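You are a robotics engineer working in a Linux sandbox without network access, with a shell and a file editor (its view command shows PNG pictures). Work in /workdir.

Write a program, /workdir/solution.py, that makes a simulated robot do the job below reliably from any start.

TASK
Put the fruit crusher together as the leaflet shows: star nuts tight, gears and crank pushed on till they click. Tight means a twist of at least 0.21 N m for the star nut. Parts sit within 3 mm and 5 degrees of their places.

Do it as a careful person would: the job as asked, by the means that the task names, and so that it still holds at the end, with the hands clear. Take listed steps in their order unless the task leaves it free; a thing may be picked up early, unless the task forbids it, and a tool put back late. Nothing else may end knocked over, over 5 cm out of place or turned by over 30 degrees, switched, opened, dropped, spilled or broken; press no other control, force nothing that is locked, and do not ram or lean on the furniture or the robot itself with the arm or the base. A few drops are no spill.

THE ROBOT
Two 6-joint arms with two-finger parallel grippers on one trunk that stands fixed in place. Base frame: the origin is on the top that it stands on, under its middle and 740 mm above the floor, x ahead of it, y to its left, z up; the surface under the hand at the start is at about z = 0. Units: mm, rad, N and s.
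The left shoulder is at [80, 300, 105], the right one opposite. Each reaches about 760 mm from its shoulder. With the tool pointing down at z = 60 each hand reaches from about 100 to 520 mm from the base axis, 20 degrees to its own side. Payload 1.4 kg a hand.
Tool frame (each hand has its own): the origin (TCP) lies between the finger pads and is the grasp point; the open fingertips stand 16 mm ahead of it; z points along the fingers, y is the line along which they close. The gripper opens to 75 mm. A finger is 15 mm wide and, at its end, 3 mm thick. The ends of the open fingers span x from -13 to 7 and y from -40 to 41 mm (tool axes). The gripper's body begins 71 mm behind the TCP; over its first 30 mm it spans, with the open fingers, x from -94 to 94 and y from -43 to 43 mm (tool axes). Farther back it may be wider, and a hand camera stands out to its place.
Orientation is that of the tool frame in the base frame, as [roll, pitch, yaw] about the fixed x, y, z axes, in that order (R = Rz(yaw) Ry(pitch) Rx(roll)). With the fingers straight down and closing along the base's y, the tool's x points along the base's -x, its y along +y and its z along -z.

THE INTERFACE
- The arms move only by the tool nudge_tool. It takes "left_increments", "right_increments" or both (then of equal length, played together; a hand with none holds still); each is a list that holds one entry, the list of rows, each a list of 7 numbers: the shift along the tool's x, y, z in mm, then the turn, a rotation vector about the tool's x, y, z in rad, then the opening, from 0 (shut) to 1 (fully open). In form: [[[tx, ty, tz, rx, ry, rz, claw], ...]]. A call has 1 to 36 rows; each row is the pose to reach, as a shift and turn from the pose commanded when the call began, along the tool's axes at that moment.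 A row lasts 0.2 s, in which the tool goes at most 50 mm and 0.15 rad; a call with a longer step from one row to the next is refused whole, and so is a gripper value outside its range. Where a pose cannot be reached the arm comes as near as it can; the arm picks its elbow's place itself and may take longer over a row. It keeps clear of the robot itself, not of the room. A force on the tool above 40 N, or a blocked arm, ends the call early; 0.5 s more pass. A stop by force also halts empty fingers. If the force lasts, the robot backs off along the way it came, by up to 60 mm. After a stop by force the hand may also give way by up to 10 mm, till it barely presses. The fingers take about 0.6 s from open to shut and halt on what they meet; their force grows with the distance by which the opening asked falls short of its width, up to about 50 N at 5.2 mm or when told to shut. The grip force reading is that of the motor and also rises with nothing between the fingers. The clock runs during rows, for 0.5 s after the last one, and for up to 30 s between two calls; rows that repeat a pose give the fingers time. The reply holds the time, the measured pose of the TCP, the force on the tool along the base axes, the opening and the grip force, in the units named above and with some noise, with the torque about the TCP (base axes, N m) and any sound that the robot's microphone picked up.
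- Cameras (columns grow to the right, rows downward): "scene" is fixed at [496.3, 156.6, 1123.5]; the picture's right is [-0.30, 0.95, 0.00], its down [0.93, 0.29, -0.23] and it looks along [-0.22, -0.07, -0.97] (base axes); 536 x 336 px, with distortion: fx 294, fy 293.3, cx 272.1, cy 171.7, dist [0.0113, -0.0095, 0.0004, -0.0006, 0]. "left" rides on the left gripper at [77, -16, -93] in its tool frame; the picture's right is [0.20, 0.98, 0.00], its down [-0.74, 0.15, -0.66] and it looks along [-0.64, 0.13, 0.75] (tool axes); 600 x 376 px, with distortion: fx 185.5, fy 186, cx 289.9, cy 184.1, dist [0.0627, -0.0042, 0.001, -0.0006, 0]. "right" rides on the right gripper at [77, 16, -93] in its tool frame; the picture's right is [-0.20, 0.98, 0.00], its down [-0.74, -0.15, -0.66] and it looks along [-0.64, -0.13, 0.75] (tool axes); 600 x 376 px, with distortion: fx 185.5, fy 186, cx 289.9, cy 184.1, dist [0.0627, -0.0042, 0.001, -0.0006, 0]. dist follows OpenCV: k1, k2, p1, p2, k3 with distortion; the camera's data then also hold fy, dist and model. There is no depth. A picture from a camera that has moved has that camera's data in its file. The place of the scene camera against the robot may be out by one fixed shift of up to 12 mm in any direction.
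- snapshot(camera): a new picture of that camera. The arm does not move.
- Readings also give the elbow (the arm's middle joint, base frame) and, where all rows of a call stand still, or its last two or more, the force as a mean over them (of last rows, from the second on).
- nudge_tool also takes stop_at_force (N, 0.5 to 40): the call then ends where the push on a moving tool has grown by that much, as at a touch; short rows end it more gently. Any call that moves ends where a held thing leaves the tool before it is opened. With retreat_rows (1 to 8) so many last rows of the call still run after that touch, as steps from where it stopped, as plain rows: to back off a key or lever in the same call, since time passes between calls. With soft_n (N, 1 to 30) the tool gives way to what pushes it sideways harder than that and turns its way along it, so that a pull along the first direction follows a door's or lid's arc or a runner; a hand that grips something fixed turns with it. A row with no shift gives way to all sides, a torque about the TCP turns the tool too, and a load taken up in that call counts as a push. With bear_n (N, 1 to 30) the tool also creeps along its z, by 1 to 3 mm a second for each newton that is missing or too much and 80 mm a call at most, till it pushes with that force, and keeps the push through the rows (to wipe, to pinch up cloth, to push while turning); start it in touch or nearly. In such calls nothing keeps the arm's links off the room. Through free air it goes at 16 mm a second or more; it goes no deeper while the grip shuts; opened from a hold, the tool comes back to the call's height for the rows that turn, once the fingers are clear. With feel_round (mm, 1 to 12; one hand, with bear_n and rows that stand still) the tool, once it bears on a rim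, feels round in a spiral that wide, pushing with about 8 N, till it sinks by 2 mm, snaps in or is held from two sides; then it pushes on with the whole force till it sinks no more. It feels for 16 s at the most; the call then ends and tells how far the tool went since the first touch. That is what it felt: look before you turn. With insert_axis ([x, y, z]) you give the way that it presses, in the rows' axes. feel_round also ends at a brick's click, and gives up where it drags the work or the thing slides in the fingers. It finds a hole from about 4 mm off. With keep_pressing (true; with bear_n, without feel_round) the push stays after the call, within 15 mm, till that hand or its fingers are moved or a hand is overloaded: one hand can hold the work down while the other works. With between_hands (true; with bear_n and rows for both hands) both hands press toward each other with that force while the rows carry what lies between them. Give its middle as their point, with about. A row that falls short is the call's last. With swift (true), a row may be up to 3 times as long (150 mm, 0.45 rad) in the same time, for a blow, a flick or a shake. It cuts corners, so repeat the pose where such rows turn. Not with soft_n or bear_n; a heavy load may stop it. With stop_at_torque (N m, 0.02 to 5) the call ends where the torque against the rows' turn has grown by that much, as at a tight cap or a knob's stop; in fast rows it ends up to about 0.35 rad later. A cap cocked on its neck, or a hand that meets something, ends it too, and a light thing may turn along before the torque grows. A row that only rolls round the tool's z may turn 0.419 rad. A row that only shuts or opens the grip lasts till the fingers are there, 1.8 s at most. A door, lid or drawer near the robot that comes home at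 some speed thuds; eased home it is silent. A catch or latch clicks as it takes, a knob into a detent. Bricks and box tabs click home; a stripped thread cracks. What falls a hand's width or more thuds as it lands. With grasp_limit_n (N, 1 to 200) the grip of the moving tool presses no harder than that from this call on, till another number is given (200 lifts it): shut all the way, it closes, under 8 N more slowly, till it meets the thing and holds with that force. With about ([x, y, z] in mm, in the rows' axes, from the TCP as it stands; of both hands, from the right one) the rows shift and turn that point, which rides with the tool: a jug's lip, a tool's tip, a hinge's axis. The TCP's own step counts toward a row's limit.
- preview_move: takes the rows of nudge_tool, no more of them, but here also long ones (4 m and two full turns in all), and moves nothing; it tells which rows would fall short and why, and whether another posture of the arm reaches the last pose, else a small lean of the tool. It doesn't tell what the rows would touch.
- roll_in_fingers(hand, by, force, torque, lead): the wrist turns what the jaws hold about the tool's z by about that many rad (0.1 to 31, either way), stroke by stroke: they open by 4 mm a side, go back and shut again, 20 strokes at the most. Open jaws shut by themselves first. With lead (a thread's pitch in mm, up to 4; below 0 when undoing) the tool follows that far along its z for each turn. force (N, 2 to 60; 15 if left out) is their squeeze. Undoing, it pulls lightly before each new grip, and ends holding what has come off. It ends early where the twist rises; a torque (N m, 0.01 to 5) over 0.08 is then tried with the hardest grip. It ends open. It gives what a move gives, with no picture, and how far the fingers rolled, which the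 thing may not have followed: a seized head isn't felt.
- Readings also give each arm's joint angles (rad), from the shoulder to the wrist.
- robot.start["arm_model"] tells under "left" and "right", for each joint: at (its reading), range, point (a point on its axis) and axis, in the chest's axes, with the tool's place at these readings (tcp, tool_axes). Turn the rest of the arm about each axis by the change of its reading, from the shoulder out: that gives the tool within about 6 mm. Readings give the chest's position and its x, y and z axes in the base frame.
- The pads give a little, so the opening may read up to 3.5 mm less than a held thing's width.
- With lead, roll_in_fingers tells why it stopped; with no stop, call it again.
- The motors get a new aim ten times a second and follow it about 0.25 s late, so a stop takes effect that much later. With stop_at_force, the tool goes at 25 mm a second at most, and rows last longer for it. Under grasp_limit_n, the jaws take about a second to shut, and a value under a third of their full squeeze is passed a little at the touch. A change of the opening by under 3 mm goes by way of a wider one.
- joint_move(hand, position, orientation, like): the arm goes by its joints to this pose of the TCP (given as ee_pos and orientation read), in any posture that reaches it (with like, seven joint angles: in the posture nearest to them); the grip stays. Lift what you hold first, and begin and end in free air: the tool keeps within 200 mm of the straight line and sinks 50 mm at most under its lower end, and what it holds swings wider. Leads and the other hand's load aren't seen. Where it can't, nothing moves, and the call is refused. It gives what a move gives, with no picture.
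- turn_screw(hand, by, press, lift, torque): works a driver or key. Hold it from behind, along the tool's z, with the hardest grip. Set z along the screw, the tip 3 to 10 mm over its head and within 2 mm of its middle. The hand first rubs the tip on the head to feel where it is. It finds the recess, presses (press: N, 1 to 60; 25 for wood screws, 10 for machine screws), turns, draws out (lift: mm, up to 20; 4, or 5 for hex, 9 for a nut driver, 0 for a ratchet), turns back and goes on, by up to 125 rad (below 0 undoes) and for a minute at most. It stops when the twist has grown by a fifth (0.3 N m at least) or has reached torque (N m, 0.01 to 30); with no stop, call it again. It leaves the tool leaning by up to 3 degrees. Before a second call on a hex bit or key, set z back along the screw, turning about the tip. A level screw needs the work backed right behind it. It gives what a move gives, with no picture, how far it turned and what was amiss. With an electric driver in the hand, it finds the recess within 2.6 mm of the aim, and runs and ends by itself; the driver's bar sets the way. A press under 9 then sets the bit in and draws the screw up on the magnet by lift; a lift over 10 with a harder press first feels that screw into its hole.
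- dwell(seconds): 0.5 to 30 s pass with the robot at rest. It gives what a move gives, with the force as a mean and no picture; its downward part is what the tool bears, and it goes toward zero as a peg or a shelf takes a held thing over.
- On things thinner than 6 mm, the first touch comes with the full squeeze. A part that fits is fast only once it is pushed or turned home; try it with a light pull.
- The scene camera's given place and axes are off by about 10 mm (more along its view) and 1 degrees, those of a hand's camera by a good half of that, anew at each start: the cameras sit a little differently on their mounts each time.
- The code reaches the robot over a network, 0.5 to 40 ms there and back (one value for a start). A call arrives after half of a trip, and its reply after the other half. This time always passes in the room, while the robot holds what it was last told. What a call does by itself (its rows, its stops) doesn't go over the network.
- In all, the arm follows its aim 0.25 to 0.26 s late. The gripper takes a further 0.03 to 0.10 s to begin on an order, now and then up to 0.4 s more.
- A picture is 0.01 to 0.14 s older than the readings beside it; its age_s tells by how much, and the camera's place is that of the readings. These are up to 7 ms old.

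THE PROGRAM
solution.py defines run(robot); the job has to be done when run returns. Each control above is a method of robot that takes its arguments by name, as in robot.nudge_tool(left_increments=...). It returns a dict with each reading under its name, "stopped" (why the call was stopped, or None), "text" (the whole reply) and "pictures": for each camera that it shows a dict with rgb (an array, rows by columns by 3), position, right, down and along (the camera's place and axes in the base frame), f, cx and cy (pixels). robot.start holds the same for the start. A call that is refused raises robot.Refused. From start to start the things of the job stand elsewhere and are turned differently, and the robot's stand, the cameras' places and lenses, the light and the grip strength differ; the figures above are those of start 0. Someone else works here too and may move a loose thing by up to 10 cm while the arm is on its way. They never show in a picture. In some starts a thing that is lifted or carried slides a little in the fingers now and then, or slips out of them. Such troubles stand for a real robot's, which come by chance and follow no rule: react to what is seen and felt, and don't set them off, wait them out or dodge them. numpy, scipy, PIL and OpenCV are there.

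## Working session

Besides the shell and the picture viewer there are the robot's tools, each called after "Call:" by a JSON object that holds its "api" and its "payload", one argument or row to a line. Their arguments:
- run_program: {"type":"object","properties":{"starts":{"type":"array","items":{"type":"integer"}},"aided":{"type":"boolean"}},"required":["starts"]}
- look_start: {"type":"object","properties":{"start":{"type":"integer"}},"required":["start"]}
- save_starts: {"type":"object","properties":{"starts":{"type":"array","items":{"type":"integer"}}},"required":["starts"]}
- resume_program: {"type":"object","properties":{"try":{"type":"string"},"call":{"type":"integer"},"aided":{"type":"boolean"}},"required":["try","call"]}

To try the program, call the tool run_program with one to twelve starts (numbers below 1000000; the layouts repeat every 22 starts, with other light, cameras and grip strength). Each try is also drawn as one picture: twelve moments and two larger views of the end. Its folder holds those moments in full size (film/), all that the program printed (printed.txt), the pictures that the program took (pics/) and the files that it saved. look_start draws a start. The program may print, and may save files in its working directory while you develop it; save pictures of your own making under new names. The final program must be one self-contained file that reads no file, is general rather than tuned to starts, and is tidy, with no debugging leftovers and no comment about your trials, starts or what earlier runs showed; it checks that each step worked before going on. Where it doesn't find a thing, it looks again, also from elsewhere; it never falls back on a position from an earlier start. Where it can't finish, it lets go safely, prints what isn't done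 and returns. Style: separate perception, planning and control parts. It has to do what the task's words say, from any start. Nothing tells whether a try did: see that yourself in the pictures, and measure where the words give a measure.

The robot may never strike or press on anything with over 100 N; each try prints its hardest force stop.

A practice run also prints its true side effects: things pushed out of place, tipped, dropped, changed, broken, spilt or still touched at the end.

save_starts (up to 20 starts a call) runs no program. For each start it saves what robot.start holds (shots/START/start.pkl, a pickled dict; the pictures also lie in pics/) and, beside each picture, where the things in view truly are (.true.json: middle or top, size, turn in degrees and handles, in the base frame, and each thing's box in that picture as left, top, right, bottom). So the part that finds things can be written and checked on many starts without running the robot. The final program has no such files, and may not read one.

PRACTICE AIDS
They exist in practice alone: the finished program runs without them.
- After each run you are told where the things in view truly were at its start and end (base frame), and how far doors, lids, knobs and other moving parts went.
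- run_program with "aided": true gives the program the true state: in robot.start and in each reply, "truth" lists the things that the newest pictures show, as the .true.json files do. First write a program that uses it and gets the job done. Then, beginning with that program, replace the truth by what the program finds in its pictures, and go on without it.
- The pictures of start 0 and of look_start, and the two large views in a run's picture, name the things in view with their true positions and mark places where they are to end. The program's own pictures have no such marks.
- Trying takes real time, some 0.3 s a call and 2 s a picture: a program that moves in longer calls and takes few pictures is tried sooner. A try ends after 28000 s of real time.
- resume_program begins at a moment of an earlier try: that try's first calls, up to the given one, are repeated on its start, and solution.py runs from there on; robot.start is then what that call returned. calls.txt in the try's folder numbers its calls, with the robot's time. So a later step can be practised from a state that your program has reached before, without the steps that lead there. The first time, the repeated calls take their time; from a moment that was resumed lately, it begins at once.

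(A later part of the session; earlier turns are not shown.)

```bash
cd /workdir; cat src/h_pictures.py src/i_eyes.py
```

```text
# ======================================================================
# Perception I: pictures, and fitting a shape's edges to a picture
# ======================================================================

POOR_FIT, GOOD_FIT, LIKELY_FIT, SURE_FIT = 0.27, 0.36, 0.46, 0.5


def soft_step(x):
    return 1 / (1 + np.exp(-np.clip(x, -20, 20)))


def tint_likeness(colours, board_colour, tint):
    """How much each colour looks like the tint, from 0 to 1, in the light that falls on the board."""
    logs = np.log((np.maximum(colours, 0) + 4) / (board_colour + 4).astype(np.float32))
    light, red, blue = logs[..., 1], logs[..., 0] - logs[..., 1], logs[..., 2] - logs[..., 1]
    if tint == "board":
        return soft_step((light + 0.2) / 0.12)
    if tint == "brass":
        return soft_step((0.5 * red - blue - 0.38) / 0.07)
    if tint == "red":
        return soft_step((red + 0.5 * blue - 0.33) / 0.06)
    green = soft_step((-red - 0.35 * blue - 0.14) / 0.035) * (colours[..., 0] < 235)
    if tint == "green":
        return green
    if tint == "black":
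        dark = soft_step((-light - 1.0 + 1.5 * np.clip(blue - red, 0, 0.35)) / 0.12)
        return dark * (1 - green) * soft_step((0.3 - red) / 0.05) * soft_step((blue + 0.4) / 0.07)
    neutral = soft_step((blue - red - 0.18) / 0.04) * (1 - green)
    return neutral * soft_step((light + (0.65 if tint == "white" else 1.2)) / 0.13)


class Picture:
    """An image with its lens; covers are the robot's parts, in the camera's axes."""

    def __init__(self, shot, camera):
        self.image = cv2.GaussianBlur(shot["rgb"].astype(np.float32), (0, 0), 0.6)
        self.size = np.array(self.image.shape[1::-1])
        self.focal = np.array([shot["f"], shot.get("fy", shot["f"])])
        self.centre = np.array([shot["cx"], shot["cy"]])
        self.distortion = np.array(shot.get("dist", np.zeros(5)))
        self.camera, self.covers, self.board_colour = camera, [], None

    @property
    def pose(self):
        return self.camera.pose

    def evidence_round(self, point, radius):
        pixels = self.project(apply(inverse(self.pose), point + radius * grid(SIGNS, SIGNS, (-0.5, 0.5))))
        return Evidence(self, pixels.min(0) - 6, pixels.max(0) + 6)

    def project(self, points):
        """The pixels of points that are given in the camera's axes."""
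        depth = np.maximum(points[..., 2], 1e-3)
        x, y = points[..., 0] / depth, points[..., 1] / depth
        k1, k2, p1, p2, _ = self.distortion
        r2 = np.minimum(x * x + y * y, 6)
        gain = 1 + k1 * r2 + k2 * r2 * r2
        return np.stack([x * gain + 2 * p1 * x * y + p2 * (r2 + 2 * x * x),
                         y * gain + p1 * (r2 + 2 * y * y) + 2 * p2 * x * y], -1) * self.focal + self.centre

    def in_sight(self, points, covers, margin=1.0):
        """Which of the points, given in the camera's axes, are in the image and behind no cover."""
        pixels = self.project(points)
        seen = (points[:, 2] > 20) & (pixels > 3).all(1) & (pixels < self.size - 4).all(1)
        for shape, placed in covers:
            if seen.any():
                back = inverse(placed)
                seen[seen] = ~shape.hides(back[:3, 3], apply(back, points[seen]), margin)
        return seen

    def colours(self, pixels):
        """The colours at a two-dimensional array of pixels."""
        return cv2.remap(self.image, pixels.astype(np.float32), None, cv2.INTER_CUBIC, borderMode=cv2.BORDER_REPLICATE)

    def likeness(self, colours, tint):
        return tint_likeness(colours, self.board_colour, tint)


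class Evidence:
    """Maps of the edges and tints in a part of a picture, to score many placings of a contour at once."""

    def __init__(self, picture, low, high):
        self.picture, self.low = picture, np.clip(low, 0, picture.size - 4).astype(int)
        high = np.clip(high, self.low + 4, picture.size).astype(int)
        self.crop, self.maps = picture.image[self.low[1]:high[1], self.low[0]:high[0]], {}
        dx, dy = (cv2.Sobel(self.crop, cv2.CV_32F, *order, scale=1 / 8) for order in ((1, 0), (0, 1)))
        xx, xy, yy = (cv2.transform(product, np.ones((1, 3))) for product in (dx * dx, dx * dy, dy * dy))
        slopes = [np.sqrt(np.maximum(c * c * xx + 2 * c * s * xy + s * s * yy, 0))
                  for c, s, _ in (map(float, heading(k * PI / 6)) for k in range(6))]
        self.layers = {None: [slope / (slope + 10) for slope in slopes]}

    def read(self, tint, blur, layer, pixels):
        """Values from a blurred map of a tint, or with no tint from those of the edges' six directions."""
        if tint not in self.layers:
            self.layers[tint] = [self.picture.likeness(self.crop, tint)]
        if (tint, blur) not in self.maps:
            self.maps[tint, blur] = np.array([np.pad(cv2.GaussianBlur(values, (0, 0), blur), 1)
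                                              for values in self.layers[tint]])
        at = np.clip(pixels + (1.5 - self.low).astype(np.float32), 0, np.float32(self.crop.shape[1::-1]) + 1)
        return self.maps[tint, blur][layer, at[..., 1].astype(np.int32), at[..., 0].astype(np.int32)]

    def scores(self, contour, pixels, blur):
        """How well the contour fits with its points at each of these sets of pixels."""
        pixels, weights = pixels.astype(np.float32), (contour.weights / contour.weights.sum()).astype(np.float32)
        layer = np.round(np.arctan2(contour.normals[:, 1], contour.normals[:, 0]) / (PI / 6)).astype(int) % 6
        scores = self.read(None, blur, layer, pixels) @ weights
        for tint in set(contour.edges.tints[contour.rim]):
            rim = contour.rim & (contour.edges.tints == tint)
            step = ((0.8 + 0.6 * blur) * contour.normals[rim]).astype(np.float32)
            inside, outside = (self.read(TINTS[tint], blur, 0, pixels[:, rim] + k * step) for k in (-1, 1))
            scores += 0.7 * (inside - outside) @ weights[rim]
        return scores


class Contour:
    """The edges that a shape would show in a picture, and how they move with a twist of the shape."""

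    def __init__(self, picture, shape, placed, covers, most=350):
        eye = inverse(placed)[:3, 3]
        edges, outline = shape.edges_seen_from(eye)
        seen = picture.in_sight(apply(placed, edges.points), covers)
        self.share = edges.lengths[seen].sum() / max(edges.lengths.sum(), 1e-6)
        stride = max(int(math.ceil(seen.sum() / most)), 1)
        index = np.flatnonzero(seen)[::stride]
        self.picture, self.edges, outline = picture, edges[index], outline[index]
        self.outward = unit(self.edges.normals.sum(1))
        self.move_to(placed)
        rays = self.edges.points - eye
        beside = unit(np.cross(rays, self.edges.directions))
        beside *= np.sign((beside * self.outward).sum(1))[:, None]
        passing = rays + beside * np.linalg.norm(rays, axis=1, keepdims=True) * 2 / picture.focal[0]
        self.rim = outline & (self.edges.tints > 0) & ~shape.hides(eye, eye + 3 * passing, 0.0)
        self.outward = np.where(outline[:, None], beside, self.outward)
        self.move_to(placed)
        self.length = stride * self.lengths.sum()
        self.weights = np.minimum(stride * self.lengths, 6) * self.edges.crispness * np.where(outline, 1, 0.6)

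    def move_to(self, placed):
        points = self.edges.points
        self.pixels = self.picture.project(apply(placed, points))
        shifted = self.picture.project(apply(placed, points + 0.05 * np.eye(3)[:, None]))
        by_shift = np.moveaxis(shifted - self.pixels, 0, -1) / 0.05
        self.jacobian = np.concatenate([by_shift, np.cross(points[:, None], by_shift)], -1)
        along = np.einsum("nij,nj->ni", by_shift, self.edges.directions)
        self.lengths = np.linalg.norm(along, axis=1) * self.edges.lengths
        normals = unit(np.c_[-along[:, 1], along[:, 0]])
        self.normals = normals * np.where(np.einsum("ni,nij,nj->n", normals, by_shift, self.outward) < 0, -1, 1)[:, None]
        self.slopes = np.einsum("ni,nij->nj", self.normals, self.jacobian)

    def likeness(self, colours):
        """For colours that are sampled across each edge, how much they look like its tint."""
        result = np.zeros(colours.shape[:2], np.float32)
        for tint in set(self.edges.tints[self.rim]):
            rows = self.rim & (self.edges.tints == tint)
            result[rows] = self.picture.likeness(colours[rows], TINTS[tint])
        return result

    def nearest_edges(self, reach):
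        """For each point the way to the likeliest edge along its normal, that edge's clarity, and the tint's fall."""
        steps = np.arange(-math.ceil(2 * reach) - 2.5, math.ceil(2 * reach) + 2.6, 0.5)
        across = self.pixels[:, None] + self.normals[:, None] * steps[:, None]
        along = np.c_[self.normals[:, 1], -self.normals[:, 0]][:, None]
        colours = sum(self.picture.colours(across + k * along) for k in (-1, 0, 1)) / 3
        slope = np.linalg.norm(colours[:, 2:] - colours[:, :-2], axis=2)[:, 1:-1]
        likeness = self.likeness(colours)
        fall = likeness[:, :-6] - likeness[:, 6:]
        before, here, after, steps = slope[:, :-2], slope[:, 1:-1], slope[:, 2:], steps[3:-3]
        appeal = np.sqrt(here) * np.exp(-0.5 * (steps / (1.5 * reach)) ** 2) * (1 + 1.5 * np.clip(fall, -0.4, 1))
        appeal[(here < before) | (here <= after) | (here < 2.5)] = 0
        rows, best = np.arange(len(appeal)), appeal.argmax(1)
        a, b, c = before[rows, best], here[rows, best], after[rows, best]
        found = appeal[rows, best] > 0
        ways = np.where(found, steps[best] + 0.25 * (a - c) / np.minimum(a - 2 * b + c, -1e-6), 0)
        return ways, found * b / (b + 6), fall[:, len(steps) // 2]

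    def search(self, covariance, rng):
        """The twist, within the covariance, that lays the edges best on the picture."""
        wander, prior = self.wander(covariance), np.linalg.inv(covariance)
        evidence = Evidence(self.picture, self.pixels.min(0) - 3 * wander - 8, self.pixels.max(0) + 3 * wander + 8)
        mean, scatter = np.zeros(6), covariance
        for blur in np.geomspace(np.clip(wander / 2.5, 1, 4), 0.7, 3 if wander < 4 else 6):
            twists = rng.multivariate_normal(mean, scatter, 400 if wander < 4 else 900, method="cholesky")
            twists[0] = mean
            pixels = (twists @ self.jacobian.reshape(-1, 6).T).reshape(len(twists), -1, 2) + self.pixels
            scores = evidence.scores(self, pixels, blur) - 0.002 * ((twists @ prior) * twists).sum(1)
            elite = twists[np.argsort(-scores)[:25]]
            mean, scatter = elite[:6].mean(0), 1.3 * np.cov(elite.T) + 1e-4 * covariance
        return mean

    def wander(self, covariance):
        """By how many pixels the edges may be off."""
        return math.sqrt(np.percentile(((self.slopes @ covariance) * self.slopes).sum(1), 85))


@dataclass
class Sighting:
    """A shape's pose in a camera's axes, with what the picture tells about it and how well it fits."""
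    placed: np.ndarray
    information: np.ndarray = field(default_factory=lambda: np.zeros((6, 6)))
    pull: np.ndarray = field(default_factory=lambda: np.zeros(6))
    edges: float = 0.0
    tint: float = 0.0
    share: float = 0.0
    length: float = 0.0

    @property
    def score(self):
        return 0.7 * self.edges + 0.3 * self.tint

    @property
    def seen(self):
        return self.score > GOOD_FIT and self.length > 40

    @property
    def absent(self):
        """Enough of the shape should show, and does not."""
        return self.score < POOR_FIT and self.length > 100


def measure_edges(contour, reach):
    """The ways to the picture's edges, and the weight of each in a least-squares fit."""
    ways, clarity, _ = contour.nearest_edges(reach)
    return ways, clarity * contour.weights / (6 * (0.25 * reach + 0.1) ** 2)


def robust(weights, residuals, reach):
    return weights / (1 + (residuals / (0.7 * reach)) ** 2) ** 2


def judge(contour, placed):
    """The sighting of a shape at the pose that its contour is in."""
    ways, clarity, fall = contour.nearest_edges(0.7)
    weights = robust(clarity * contour.weights / (6 * 0.28 ** 2), ways, 0.7)
    hits = np.minimum(1.6 * clarity, 1) * np.exp(-0.5 * (ways / 0.6) ** 2)
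    edges = np.average(hits, weights=contour.weights)
    rim = contour.rim & (contour.weights > 0)
    tint = np.average(fall[rim], weights=contour.weights[rim]) if rim.sum() > 4 else edges
    return Sighting(placed, (contour.slopes.T * weights) @ contour.slopes, contour.slopes.T @ (weights * ways),
                    edges, tint, contour.share, contour.length)


def fit_shape(picture, shape, expected, covariance, covers, rng):
    """Finds the shape near its expected pose in the camera's axes; covariance is that of a twist of it."""
    contour = Contour(picture, shape, expected, covers, most=130)
    if len(contour.pixels) < 12:
        return Sighting(expected, share=contour.share)
    placed, prior = expected, np.linalg.inv(covariance)
    if contour.wander(covariance) > 1.0:
        placed = expected @ from_twist(contour.search(covariance, rng))
    contour = Contour(picture, shape, placed, covers)
    for count, reach in enumerate((2.0, 1.5, 1.0, 0.8, 0.7)):
        if len(contour.pixels) < 12:
            return Sighting(expected, share=contour.share)
        ways, weights = measure_edges(contour, reach)
        strayed, step = to_twist(inverse(expected) @ placed), np.zeros(6)
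        for _ in range(4):
            weighted = contour.slopes.T * robust(weights, ways - contour.slopes @ step, reach)
            step = np.linalg.solve(weighted @ contour.slopes + prior, weighted @ ways - prior @ strayed)
        placed = placed @ from_twist(step)
        if count == 1:
            contour = Contour(picture, shape, placed, covers)
        else:
            contour.move_to(placed)
    return judge(contour, placed)


# ======================================================================
# Perception II: looking at things that are roughly known
# ======================================================================

OPEN_FINGERS = open_fingers_shape()


class Eyes:
    def __init__(self, robot, world):
        self.robot, self.world, self.rng = robot, world, np.random.default_rng(0)
        self.board_hues = {}
        given = robot.start["pictures"]["scene"]
        axes = np.column_stack([given["right"], given["down"], given["along"]])
        self.scene_camera = Body(world.belief, None, pose(Rotation.from_matrix(axes).as_matrix(), given["position"]),
                                 spread((11, 11, 18), 0.8))

    def overview(self):
        """A new picture of the scene camera."""
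        picture = Picture(self.robot.snapshot(camera="scene")["pictures"]["scene"], self.scene_camera)
        picture.covers = [(shape, inverse(picture.pose) @ placed)
                          for hand in self.world.hands for shape, placed in hand.bodies()]
        self.gauge_light(picture)
        return picture

    def picture(self, hand):
        """A new picture of a hand's camera."""
        picture = Picture(self.robot.snapshot(camera=hand.name)["pictures"][hand.name], hand.camera)
        bodies = hand.bodies()[:3] + self.world.other(hand).bodies()
        picture.covers = [(shape, inverse(hand.camera.pose) @ placed) for shape, placed in bodies]
        self.gauge_light(picture)
        return picture

    def covers(self, picture, but=None):
        back = inverse(picture.pose)
        return picture.covers + [(shape, back @ placed) for shape, placed in self.world.bodies(but)]

    def gauge_light(self, picture):
        """Finds the colour that the bare board has in the picture."""
        board = self.world.board
        grid = np.stack(np.meshgrid(np.arange(-140, 141, 20), np.arange(-400, 401, 20), 0), -1).reshape(-1, 3)
        points = apply(inverse(picture.pose) @ board.pose, grid)
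        points = points[picture.in_sight(points, self.covers(picture), margin=6.0)]
        colours = self.board_hues.setdefault(picture.camera, [])
        if len(points) > 12 or not colours:
            pixels = picture.project(points)[None] if len(points) > 12 else self.rng.random((1, 500, 2)) * picture.size
            colours.append(np.median(picture.colours(pixels)[0], axis=0))
        hue = np.median([colour / colour[1] for colour in colours], axis=0)
        picture.board_colour = hue * math.sqrt(colours[-1][1] * np.median([colour[1] for colour in colours]))

    def sight(self, picture, thing, slack=0.0, twist=np.zeros(6)):
        """Fits the thing near where it is believed to be, or a twist away; slack is a covariance to search beyond that."""
        covariance = thing.belief.covariance_of(thing.jacobian_from(picture.camera))
        covariance = 1.5 * covariance + slack + thing.about_middle(spread(0.3, 0.2))
        return fit_shape(picture, thing.shape, inverse(picture.pose) @ thing.pose @ from_twist(twist), covariance,
                         self.covers(picture, thing), self.rng)

    def follow(self, picture, thing, slack=None, enough=SURE_FIT):
        """Learns from the picture where the thing is, and returns the sighting.

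        If it fits less than enough where it should be, it is sought as far around as the covariance slack.
        """
        sighting = self.sight(picture, thing)
        if slack is not None and sighting.score < enough and sighting.length > 20:
            twists = self.rng.multivariate_normal(np.zeros(6), slack, 14) * np.linspace(0, 1.3, 14)[:, None]
            other = max((self.sight(picture, thing, slack / 4, twist) for twist in twists),
                        key=lambda s: s.score * (s.length > 0.6 * sighting.length))
            if other.score > max(sighting.score + 0.12, GOOD_FIT + 0.05) and other.length > 40:
                self.world.belief.loosen(thing, slack)
                sighting = other
        if sighting.seen:
            self.accept(picture, thing, thing.shape, sighting, thing.kind.round)
        return sighting

    def accept(self, picture, body, shape, sighting, is_round=False):
        """Takes a sighting into the belief, allowing for errors that all of its edges share."""
        middle = apply(sighting.placed, shape.middle)
        pixel, reach = norm(middle) / picture.focal[0], min(shape.radius, norm(middle) / 2)
        across = math.hypot(0.1, 0.15 * pixel)
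        shared = spread((across, across, across * max(norm(middle) / reach, 1)), across / reach / DEG)
        to_body = adjoint(inverse(sighting.placed) @ axes_pose(middle, X, middle))
        shared = to_body @ shared @ to_body.T + is_round * np.diag([0, 0, 0, 0, 0, 1.0])
        damping = np.linalg.inv(np.eye(6) + sighting.information @ shared)

        def pull():
            residual = to_twist(inverse(body.pose) @ picture.pose @ sighting.placed)
            return damping @ (sighting.information @ residual + sighting.pull)

        body.belief.fuse(body.jacobian_from(picture.camera), damping @ sighting.information, pull)

    def find_own_fingers(self, hand, picture):
        """Finds how the camera sits on the hand, from the open fingers in its picture."""
        covariance = self.world.belief.covariance_of(hand.tool.jacobian_from(hand.camera))
        expected = inverse(hand.camera.local)
        sighting = max((fit_shape(picture, OPEN_FINGERS, expected, 1.5 * covariance, [], self.rng) for _ in range(3)),
                       key=lambda s: s.score)
        if sighting.score > 0.45:
            self.accept(picture, hand.tool, OPEN_FINGERS, sighting)
        return sighting
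```

```bash
cd /workdir; cat src/j_finding.py src/p_scout.py src/c_models.py
```

```text
# ======================================================================
# Perception III: finding things that may lie anywhere
# ======================================================================

CELL = 3.0
KIND_GROUPS = {(FRAME,): ("green",), (BLACK_ROLLER,): ("black",), (HOPPER, DISH, WHITE_ROLLER): ("white", "grey"),
               (CRANK,): ("red",), (NUT, BLACK_GEAR): ("black",), (BEARING,): ("brass",), (WHITE_GEAR,): ("white",)}
LYING_FLAT = spread((20, 20, 0.4), (0.4, 0.4, 15))


class Guess(Thing):
    """That a thing of some kind lies at some place: a belief of its own, with what each picture says to it."""

    def __init__(self, kind, placed, covariance):
        super().__init__(Belief(), kind)
        self.put(None, placed, covariance)
        self.sightings = {}

    @property
    def support(self):
        return sum(min(s.share, s.length / 150)
                   * max(min(s.score - LIKELY_FIT, max(s.tint - 0.12, s.edges - 0.72)), -0.15)
                   for s in self.sightings.values())

    @property
    def is_seen_from_two_sides(self):
        rays = np.array([unit(picture.pose[:3, 3] - self.middle) for picture, sighting in self.sightings.items()
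                         if sighting.score > LIKELY_FIT and sighting.share > 0.5])
        return len(rays) > 1 and (rays @ rays.T).min() < math.cos(15 * DEG)

    def is_like(self, other):
        return (self.kind is other.kind and norm(self.middle - other.middle) < 5
                and self.kind.angle_between(self.pose, other.pose) < 16 * DEG)


class Finder:
    """Gathers pictures, guesses from each what lies where, and weighs each guess in all the others."""

    CONVINCING, LEAD = 0.25, 0.06

    def __init__(self, eyes):
        self.eyes, self.world = eyes, eyes.world
        self.album, self.guesses, self.challenged, self.studied = [], [], [], 0

    def __enter__(self):
        self.unknowns = len(self.world.belief.unknowns)
        return self

    def __exit__(self, *_):
        self.world.belief.keep_first(self.unknowns)

    def add(self, picture):
        picture.camera = picture.camera.frozen()
        self.album.append(picture)

    def missing(self, kind):
        return [thing for thing in self.world.things if thing.kind is kind and not thing.known]

    def patches(self, picture, tints, height):
        """The middles and areas of tinted patches that no known thing explains, the largest first."""
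        xs, ys = np.arange(*WORK_AREA[0], CELL), np.arange(*WORK_AREA[1], CELL)
        points = grid(xs, ys, height)
        seen = apply(inverse(picture.pose), points)
        colours = picture.colours(picture.project(seen).reshape(len(xs), len(ys), 2))
        tinted = np.max([picture.likeness(colours, tint) for tint in tints], axis=0).ravel() > 0.5
        rays = unit(picture.pose[:3, 3] - points)
        tinted &= rays[:, 2] > 0.4
        if "white" in tints:
            tinted &= (points - rays * height / rays[:, 2:])[:, 0] < self.world.board.middle[0] + TABLE_FRONT
        covers = self.eyes.covers(picture) + [(STAND, inverse(picture.pose))]
        tinted[tinted] = picture.in_sight(seen[tinted], covers, margin=4.0)
        mask = cv2.morphologyEx(tinted.reshape(len(xs), len(ys)).astype(np.uint8), cv2.MORPH_CLOSE, np.ones((3, 3)))
        _, _, stats, middles = cv2.connectedComponentsWithStats(mask)
        patches = [(np.array([xs[0] + CELL * row, ys[0] + CELL * column, height]), CELL ** 2 * cells)
                   for (column, row), cells in zip(middles[1:], stats[1:, cv2.CC_STAT_AREA])]
        return sorted(patches, key=lambda patch: -patch[1])[:14]

    def hints(self, overview):
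        """Where the scene camera shows something that is tinted like a missing thing."""
        return [spot for kinds, tints in KIND_GROUPS.items() for spot, area in self.patches(overview, tints, 22.0)
                if any(self.missing(kind) and kind.patch_area[0] < area < kind.patch_area[1] for kind in kinds)]

    def wishes(self, hints):
        """Points to look at, and how much each is wished for: hints and guesses most, and where a thing last was."""
        cells = grid(np.arange(*WORK_AREA[0], 40) + 20, np.arange(*WORK_AREA[1], 40) + 20, 22)
        points = np.vstack([cells, *hints])
        wishes = np.array([np.clip((110 - self.world.beyond_board(point)[0]) / 80, 0.03, 1) for point in points])
        wishes[len(cells):] *= 15
        for shape, placed in self.world.bodies():
            wishes *= np.linalg.norm((points - apply(placed, shape.middle))[:, :2], axis=1) > shape.radius / 2
            wishes *= in_the_open([(shape, placed)], apply(placed, shape.middle) + 2000 * Z, points)
        places = [thing.middle * (1, 1, 0) + 22 * Z for thing in self.world.things if thing.was_known and not thing.known]
        for place in places:
            wishes *= 1 + 6 * (np.linalg.norm(points - place, axis=1) < 120)
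        spots = [(place, 60) for place in places]
        for guess in self.guesses:
            ends = apply(guess.pose, guess.shape.middle + np.outer(SIGNS, guess.shape.high - guess.shape.middle) / 2)
            spots += [(end * (1, 1, 0) + 22 * Z, 150 * min(guess.support, 0.3)) for end in ends]
        points, wishes = np.vstack([points, *(spot for spot, _ in spots)]), np.r_[wishes, [wish for _, wish in spots]]
        return points[wishes > 0], wishes[wishes > 0]

    def ways_to_lie(self, kind, spot):
        """The poses that a thing can have at a spot, and how freely it may depart from them."""
        step = np.clip(12 / kind.shape.radius, 10 * DEG, 30 * DEG)
        halves = [PI / (kind.symmetry if abs(rest[2, 2]) > 0.99 else 1) for rest in kind.rests]
        turns = [rot_z(yaw) @ rest for rest, half in zip(kind.rests, halves) for yaw in np.arange(-half, half - 0.01, step)]
        beyond, outward = self.world.beyond_board(spot)
        if kind is FRAME or abs(beyond) > min(kind.shape.radius + 8, 45):
            level = BOARD_TOP if kind is FRAME or beyond < 0 else 0.0
            return [kind.standing(t, *spot[:2], level) for t in turns], spread((3, 3, 0.4), (0.4, 0.4, step / 3 / DEG))
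        poses = [kind.standing(t, *spot[:2], BOARD_TOP if beyond < 2 else 0.0) for t in turns]
        for tilt in (10, 20, 30) if kind.round else (20,):
            leaning = turn(np.cross(Z, outward) * tilt * DEG * min(30 / kind.shape.radius, 1))
            poses += [kind.standing(leaning @ t, *spot[:2], 1.0) for t in turns]
        lean = min(150 / kind.shape.radius, 6)
        return poses, spread(4, (lean, lean, step / 3 / DEG))

    def weigh(self, guess, picture):
        """Lets a picture speak for or against a guess, and refine it."""
        if norm(picture.pose[:3, 3] - guess.middle) > 420 and guess.kind is not FRAME:
            return
        view = copy.copy(picture)
        anchor = self.world.frame if self.world.frame.known else picture.camera
        error = self.world.belief.covariance_of(picture.camera.jacobian_from(anchor))
        view.camera = Body(guess.belief, None, picture.pose, error)
        sighting = self.eyes.sight(view, guess)
        if sighting.share > 0.3:
            guess.sightings[picture] = sighting
            if sighting.seen:
                self.eyes.accept(view, guess, guess.shape, sighting, guess.kind.round)

    def rough_scores(self, evidence, shape, placed, offsets):
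        """How well the shape fits when shifted by each offset, times the share of it that shows; and that share."""
        picture = evidence.picture
        back = inverse(picture.pose)
        contour = Contour(picture, shape, back @ placed, picture.covers, most=70)
        if len(contour.pixels) < 12:
            return np.zeros(len(offsets)), 0.0
        blur = np.clip(shape.radius / 35 * picture.focal[0] / norm(apply(back @ placed, shape.middle)), 1.2, 3.2)
        points = apply(back @ placed, contour.edges.points) + (offsets @ back[:3, :3].T)[:, None]
        return contour.share * evidence.scores(contour, picture.project(points), round(2 * blur) / 2 + 0.2), contour.share

    def guesses_at(self, pictures, kind, spot):
        """The likeliest ways for a thing of this kind to lie near a spot, each weighed in the first of the pictures."""
        reach = kind.patch_offset
        steps = np.linspace(-reach, reach, 2 * int(reach / max(2.3, kind.shape.radius / 22) + 1) + 1)
        offsets, rough, guesses = grid(steps, steps, 0), [], []
        poses, covariance = self.ways_to_lie(kind, spot)
        maps = [picture.evidence_round(spot, kind.shape.radius + reach) for picture in pictures]
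        for placed in poses:
            scores, shares = map(sum, zip(*(self.rough_scores(evidence, kind.shape, placed, offsets) for evidence in maps)))
            rough.append(((scores.max() + 0.15) / (shares + 0.6), moved(placed, offsets[scores.argmax()])))
        for _, placed in sorted(rough, key=lambda pair: -pair[0]):
            if sum(guess.pose[2, :3] @ placed[2, :3] > 0.7 for guess in guesses) >= 1 + 5 // len(kind.rests) or len(guesses) > 8:
                continue
            guesses.append(Guess(kind, placed, covariance + spread(np.array([1, 1, 0]) * (1.5 + kind.shape.radius / 30), 0)))
            self.weigh(guesses[-1], pictures[0])
            if len(guesses) > 2 and max(guess.support for guess in guesses) < -0.04:
                break
        return guesses

    def pursue(self, picture, kind, spot, helpers):
        """Adds to the guesses what a picture, with so many others, suggests at a spot; each is weighed in all."""
        others = [other for other in self.album if other is not picture]
        qualities = view_quality(np.array([other.pose for other in self.album]), spot, self.world.bodies())
        others.sort(key=lambda other: -qualities[self.album.index(other)])
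        helpers = [other for other in others[:helpers] if qualities[self.album.index(other)] > 0.1]
        for guess in sorted(self.guesses_at([picture] + helpers, kind, spot), key=lambda guess: -guess.support)[:5]:
            if guess.support > 0 and not any(guess.is_like(other) for other in self.guesses):
                for other in others:
                    if guess.support > -0.1:
                        self.weigh(guess, other)
                self.guesses.append(guess)

    def is_sure(self, guess):
        """Whether the pictures bear a guess out, and better than any other for the same place."""
        rivals = [other.support for other in self.guesses if other.overlaps(guess) and not other.is_like(guess)]
        return (guess.support > self.CONVINCING and guess.is_seen_from_two_sides
                and guess.support > max(rivals, default=0) + self.LEAD * (len(guess.sightings) < 6))

    def adopt(self, guess):
        """Takes a guess for one of the missing things of its kind."""
        thing, level = self.missing(guess.kind)[0], guess.kind.at_rest(guess.pose, self.world.ground(guess.middle))
        thing.put(None, level, LYING_FLAT)
        if abs(thing.middle[2] - guess.middle[2]) > 3 or guess.kind.angle_between(level, guess.pose) > 7 * DEG:
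            thing.put(None, guess.pose, spread(10, 10))
        for picture, sighting in guess.sightings.items():
            if sighting.score > LIKELY_FIT:
                self.eyes.accept(picture, thing, thing.shape, sighting, thing.kind.round)

    def challenge(self, guess):
        """Seeks other ways for the thing to lie at a guess's place, in the pictures that show it best."""
        pictures = sorted(guess.sightings, key=lambda picture: -guess.sightings[picture].length)
        for picture in pictures[:2 * (len(guess.kind.rests) > 1)]:
            self.pursue(picture, guess.kind, guess.middle, 0)
        reversed_guess = Guess(guess.kind, turned(guess.pose, PI * Z, guess.pose[:3, 3]), spread((2, 2, 0.4), (0.4, 0.4, 2)))
        if not any(reversed_guess.is_like(other) for other in self.guesses):
            for picture in pictures:
                self.weigh(reversed_guess, picture)
            self.guesses.append(reversed_guess)
        self.challenged.append(guess.middle)

    def settle(self, forced=False):
        """Takes the guesses that have become sure into the world, and drops those that cannot hold."""
        for guess in sorted(self.guesses, key=lambda guess: -guess.support):
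            if guess.support > self.CONVINCING and all(norm(guess.middle - place) > 15 for place in self.challenged):
                self.challenge(guess)
        for guess in sorted(self.guesses, key=lambda guess: -guess.support):
            if guess.support < 0 or not self.missing(guess.kind) or not self.world.has_room(guess):
                self.guesses.remove(guess)
            elif self.is_sure(guess) or forced and guess.support > self.CONVINCING / 2:
                self.adopt(guess)

    def leads(self, pictures, kinds):
        """The patches in the pictures that may be things of these kinds, the most promising first."""
        leads, least = [], min(kind.patch_area[0] for kind in kinds)
        for picture in pictures:
            leads += [(view_quality(picture.pose[None], spot)[0] * min(area / least, 4), picture, spot, area)
                      for spot, area in self.patches(picture, KIND_GROUPS[kinds], 22.0) if area > least]
        return [lead[1:] for lead in sorted(leads, key=lambda lead: -lead[0]) if lead[0] > 0.25]

    def study(self):
        """Goes through the pictures that are new."""
        new, self.studied = self.album[self.studied:], len(self.album)
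        for guess, picture in itertools.product(self.guesses, new):
            self.weigh(guess, picture)
        for kinds in (kinds for kinds in KIND_GROUPS if any(map(self.missing, kinds))):
            tried = []
            for picture, spot, area in self.leads(new, kinds):
                found = [thing for thing in self.world.things if thing.known and thing.kind in kinds]
                tries = sum(norm(spot - other) < 25 for other in tried)
                if tries < 3 and all(norm(spot - thing.middle) > 0.9 * thing.shape.radius for thing in found):
                    tried.append(spot)
                    for kind in filter(self.missing, kinds):
                        if kind.patch_area[0] < area < kind.patch_area[1]:
                            self.pursue(picture, kind, spot, 2 * (tries == 1))
                    self.settle()
        self.settle()
# ======================================================================
# Control IV: searching the work area
# ======================================================================

class Scout:
    """Moves the cameras about till things are found."""

    MOST_VIEWS, FIRST_SWEEP = 20, 7

    def __init__(self, handler):
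        self.handler, self.world, self.eyes, self.has_surveyed = handler, handler.world, handler.eyes, False

    def look_from(self, hand, motors):
        self.handler.park(self.world.other(hand))
        self.handler.go(hand, motors)
        picture = self.handler.look(hand)
        self.eyes.follow(picture, self.world.board)
        return picture

    def look_further(self, finder, hints):
        view = most_telling_view(self.world, *finder.wishes(hints), [picture.pose for picture in finder.album])
        if not view:
            raise Setback("there is no place to look from")
        finder.add(self.look_from(*view))

    def search(self, finder, things, hints):
        """Goes on looking till the things are known, or there is little hope."""
        finder.study()
        for _ in range(self.MOST_VIEWS):
            if not all(thing.known for thing in things):
                self.look_further(finder, hints)
                finder.study()
        finder.settle(forced=True)

    def find_again(self, things):
        if not all(thing.known for thing in things):
            with Finder(self.eyes) as finder:
                self.search(finder, things, finder.hints(self.eyes.overview()))

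    def find_frame(self):
        """The scene camera shows where the frame stands; if not, the hands' cameras seek it."""
        for hand in self.world.hands:
            self.handler.park(hand)
        finder, picture, frame = Finder(self.eyes), self.eyes.overview(), self.world.frame
        guesses = [guess for spot, area in finder.patches(picture, ["green"], 70.0)[:2] if area > FRAME.patch_area[0]
                   for guess in finder.guesses_at([picture], FRAME, spot) if guess.sightings]
        best = max(guesses, key=lambda guess: guess.sightings[picture].score, default=None)
        if best and best.sightings[picture].seen:
            frame.put(None, best.pose, LYING_FLAT)
            self.eyes.accept(picture, frame, FRAME.shape, best.sightings[picture])
        self.find_again([frame])
        if not frame.known:
            raise Setback("the frame is nowhere to be seen")

    def find_board(self):
        """The frame stands on the board."""
        board, picture = self.world.board, self.eyes.overview()
        board.put(None, moved(board.pose, (self.world.frame.middle - board.middle) * Y), spread((8, 8, 0.05), (0.02, 0.02, 1)))
        self.eyes.gauge_light(picture)
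        self.eyes.follow(picture, board, board.about_middle(spread((25, 25, 0.01), (0.01, 0.01, 2))), 1.0)

    def calibrate(self, finder, hand):
        """Learns from the frame how an arm and its camera truly stand."""
        frame = self.world.frame
        self.handler.arms[hand].set_gap(FULL_GAP)
        self.eyes.find_own_fingers(hand, self.eyes.picture(hand))
        for side in ((-0.3, hand.side, 1.2), (-1, 0.2 * hand.side, 1.5), (0.2, 0.5 * hand.side, 1.5)):
            space = Space(self.world, hand, other_arm=False, floor=self.world.unseen_height)
            motors = view_for(space, frame, frame.middle, (200, 260), lambda views: 3 * np.arccos(views @ unit(side)))
            if motors is not None:
                finder.add(self.look_from(hand, motors))

    def survey(self):
        """Finds the frame, the board and all the parts."""
        self.find_frame()
        self.find_board()
        with Finder(self.eyes) as finder:
            hints = finder.hints(self.eyes.overview())
            for hand in self.world.hands:
                self.calibrate(finder, hand)
            for _ in range(self.FIRST_SWEEP):
                self.look_further(finder, hints)
            self.search(finder, self.world.things, hints)
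        self.has_surveyed = True
# ======================================================================
# Models of the crusher's parts and of the hands
# ======================================================================

BOARD_TOP, TABLE_FRONT = 12.0, 198.0
WALL_MIDDLE, WALL_TOP, SLOT_FLOOR, SLOT_X = 56.15, 104.3, 69.0, 22.0
STUD_X, STUD_TOP, AXLE_HEIGHT, PLATE = 95.0, 116.0, 82.0, 2.0
COLLAR, SHORT_END, LONG_END = 68.0, 88.0, 107.0
NUT_WIDTH, NUT_TOP, PITCH = 29.6, 23.0, 1.0
SIGNS = (1, -1)


def span(sign, a, b):
    return sorted((sign * a, sign * b))


def frame_shape():
    """x runs along the frame, y toward the side of the gears."""
    solids = [box(-108, 108, -75, 75, 0, 7, tint="green")]
    for s in SIGNS:
        y = span(s, 50.3, 62)
        solids += [box(-105.3, 105.3, *y, 7, SLOT_FLOOR, tint="green"),
                   box(*span(s, 85, 105.3), -50.3, 50.3, 94, WALL_TOP, tint="green"),
                   box(*span(s, 68.5, 72.5), -50.3, 50.3, 7, 13, tint="green"),
                   cylinder(3.15, WALL_TOP, STUD_TOP, at=(s * STUD_X, 0), corners=12)]
        solids += [box(*x, *y, SLOT_FLOOR, WALL_TOP, tint="green")
                   for x in ((-105.3, -32.65), (-11.35, 11.35), (32.65, 105.3))]
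    return Shape(solids, 3.0)


def board_shape():
    """The origin lies in the middle of the top. The far edge does not stand out from the table's rim."""
    shape = Shape([box(-165, 165, -430, 430, -BOARD_TOP, 0, tint="board")], 8.0)
    shape.edges = shape.edges[shape.edges.points[:, 0] < 160]
    return shape


def dish_shape():
    solids = walls(rounded(59.7, 40, 3.5), rounded(62.2, 42.5, 6), 0, 36, rounded(62.5, 43.5, 3.5),
                   rounded(65, 46, 6), tint="white", smooth=True)
    return Shape(solids + [prism(rounded(59.7, 40, 3.5), 0, 2.5, tint="white", smooth=True, crispness=0.2)], 2.5)


def bearing_shape():
    """x runs through the fork, z up along its prongs."""
    solids = [box(-8.6, 8.6, -5.4, 5.4, 0, 8, tint="brass")]
    for s in SIGNS:
        prong = [(s * 5.4, 0), (s * 10, 0), (s * 10, 34), (s * 7.8, 34), (s * 5.4, 31)]
        solids.append(Solid([(-8.6, y, z) for y, z in prong], [(8.6, y, z) for y, z in prong], tint="brass"))
        solids += [box(*span(k, 6.5, 8.6), *span(s, 10, 13.1), 0, 34, tint="brass") for k in SIGNS]
    return Shape(solids, 1.2)


def roller_shape(tint, end):
    """z runs from the middle toward the drive end."""
    return Shape([cylinder(19.8, -46.5, 46.5, corners=24, tint=tint, crispness=0.6),
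                  cylinder(5, -67, -46.5, corners=12), cylinder(5, 46.5, end, corners=12),
                  cylinder(6.7, COLLAR - 2, COLLAR, corners=12, crispness=0.3)], 1.6)


def hopper_shape():
    def outline(x, y):
        return rectangle(-x, x, -y, y)

    throat = outline(33.8, 43.5)
    solids = walls(throat, outline(107, 61.6), 0, PLATE, tint="grey")
    solids += walls(throat, outline(36.3, 46), PLATE, 68, outline(53.8, 65.7), outline(56.3, 68.2), tint="grey")
    return Shape(solids, 3.0, [(s * STUD_X, 0, PLATE, 4.5, 1) for s in SIGNS])


def nut_shape():
    """The origin lies at the mouth of the thread; a lobe points along x."""
    lobes = [cylinder(5.5, 10.7, 23, at=9.5 * heading(k * PI / 3)[:2], corners=12, tint="black") for k in range(6)]
    return Shape([cylinder(9.2, 0, 10.7, tint="brass"), cylinder(13.3, 10.7, 23, corners=12, tint="black")] + lobes,
                 1.2, [(0, 0, 0, 3.3, -1)])


def gear_shape(tint):
    """The origin lies at the mouth of the bore on the flat side; z points to the hub."""
    return Shape([cylinder(21.8, 0, 8, corners=24, tint=tint, crispness=0.5), cylinder(11, 8, 20, tint=tint)],
                 1.3, [(0, 0, 20, 5.2, 1), (0, 0, 0, 5.2, -1)])


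def crank_shape():
    """The origin lies at the mouth of the bore; x points along the arm, z along the handle."""
    handle = [cylinder(r0, z0, z1, r1, at=(58, 0)) for r0, z0, z1, r1 in
              ((7, 23.5, 30, 9.5), (9.5, 30, 56, 9.5), (9.5, 56, 62, 6))]
    arm = prism(rounded(38.2, 8.9, 2.5) + (28.8, 0), 16.5, 23.5, tint="red", smooth=True)
    return Shape([cylinder(10, 0, 16.5), arm] + handle, 1.4, [(0, 0, 0, 5.2, -1)])


def finger_solids(sign, gap):
    """One finger in the tool's axes, from rows of: z, far edge, inner face, outer face."""
    rows = ((16, -3.6, -0.4, 2.9), (4, -17.3, 0.3, 5.0), (-5, -25.5, 0.8, 6.5), (-12, -31.7, 1.2, 8.3),
            (-35, -52, 2.5, 17.9), (-60.7, -76, 3.9, 28.6), (-71, -76, 3.9, 28.6))
    cuts = [[(x, sign * (gap / 2 + y), z) for x, y in ((far, inner), (5.8, inner), (5.8, outer), (far, outer))]
            for z, far, inner, outer in rows]
    return [Solid(a, b, tint="black") for a, b in zip(cuts, cuts[1:])]


def open_fingers_shape():
    """Both fingers, fully open, with only the edges that the hand's own camera sees well."""
    shape = Shape(finger_solids(1, FULL_GAP) + finger_solids(-1, FULL_GAP), 1.5)
    edges = Edges.joined([Edges.of_solid(s, 1.5) for s in shape.solids])
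    x, z = edges.points[:, 0], edges.points[:, 2]
    shape.edges = edges[((np.abs(edges.directions[:, 2]) > 0.3) | (z > 15.9)) & (z > np.where(x > 0, -60, -35))]
    return shape


def palm_shape():
    return Shape([box(-94, 6, -46, 46, -100, -71), box(-76, 6, -40, 40, -71, -66),
                  cylinder(34, -170, -100, at=(-44, 0), corners=8)], 5.0)


def camera_shape(side):
    stalk = Solid([(-12, y, z) for y, z in rectangle(-5, 5, -120, -110)],
                  [(80, y - 16 * side, z) for y, z in rectangle(-5, 5, -113, -103)])
    return Shape([stalk, cylinder(21, -122, -80, at=(85, -17 * side), corners=8)], 4.0)


FULL_GAP, SHUT = 75.0, 3.0
FINGERS = [Shape(finger_solids(s, 0), 1.6) for s in SIGNS]
PALM = palm_shape()
STAND = Shape([cylinder(48, 0, 900, corners=8),
               prism(rectangle(-400, -60, -500, 600), 0, 700, rectangle(-500, -340, -500, 600))]
              + [solid for s in SIGNS for solid in (cylinder(48, 0, 150, at=(60, 300 * s), corners=8),
                                                    box(22, 98, *span(s, 195, 405), 0, 24))], 50.0)
BLOCK = Shape([box(92, 118, 337, 363, 0, 14)], 3.0)
LINK_SHAPES = {1: Shape([box(-38, 38, -45, 45, -35, 300)], 20.0), 2: Shape([box(-95, -15, -38, 38, 0, 280)], 20.0),
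               3: Shape([box(-80, 35, -38, 38, 10, 110)], 20.0)}
```

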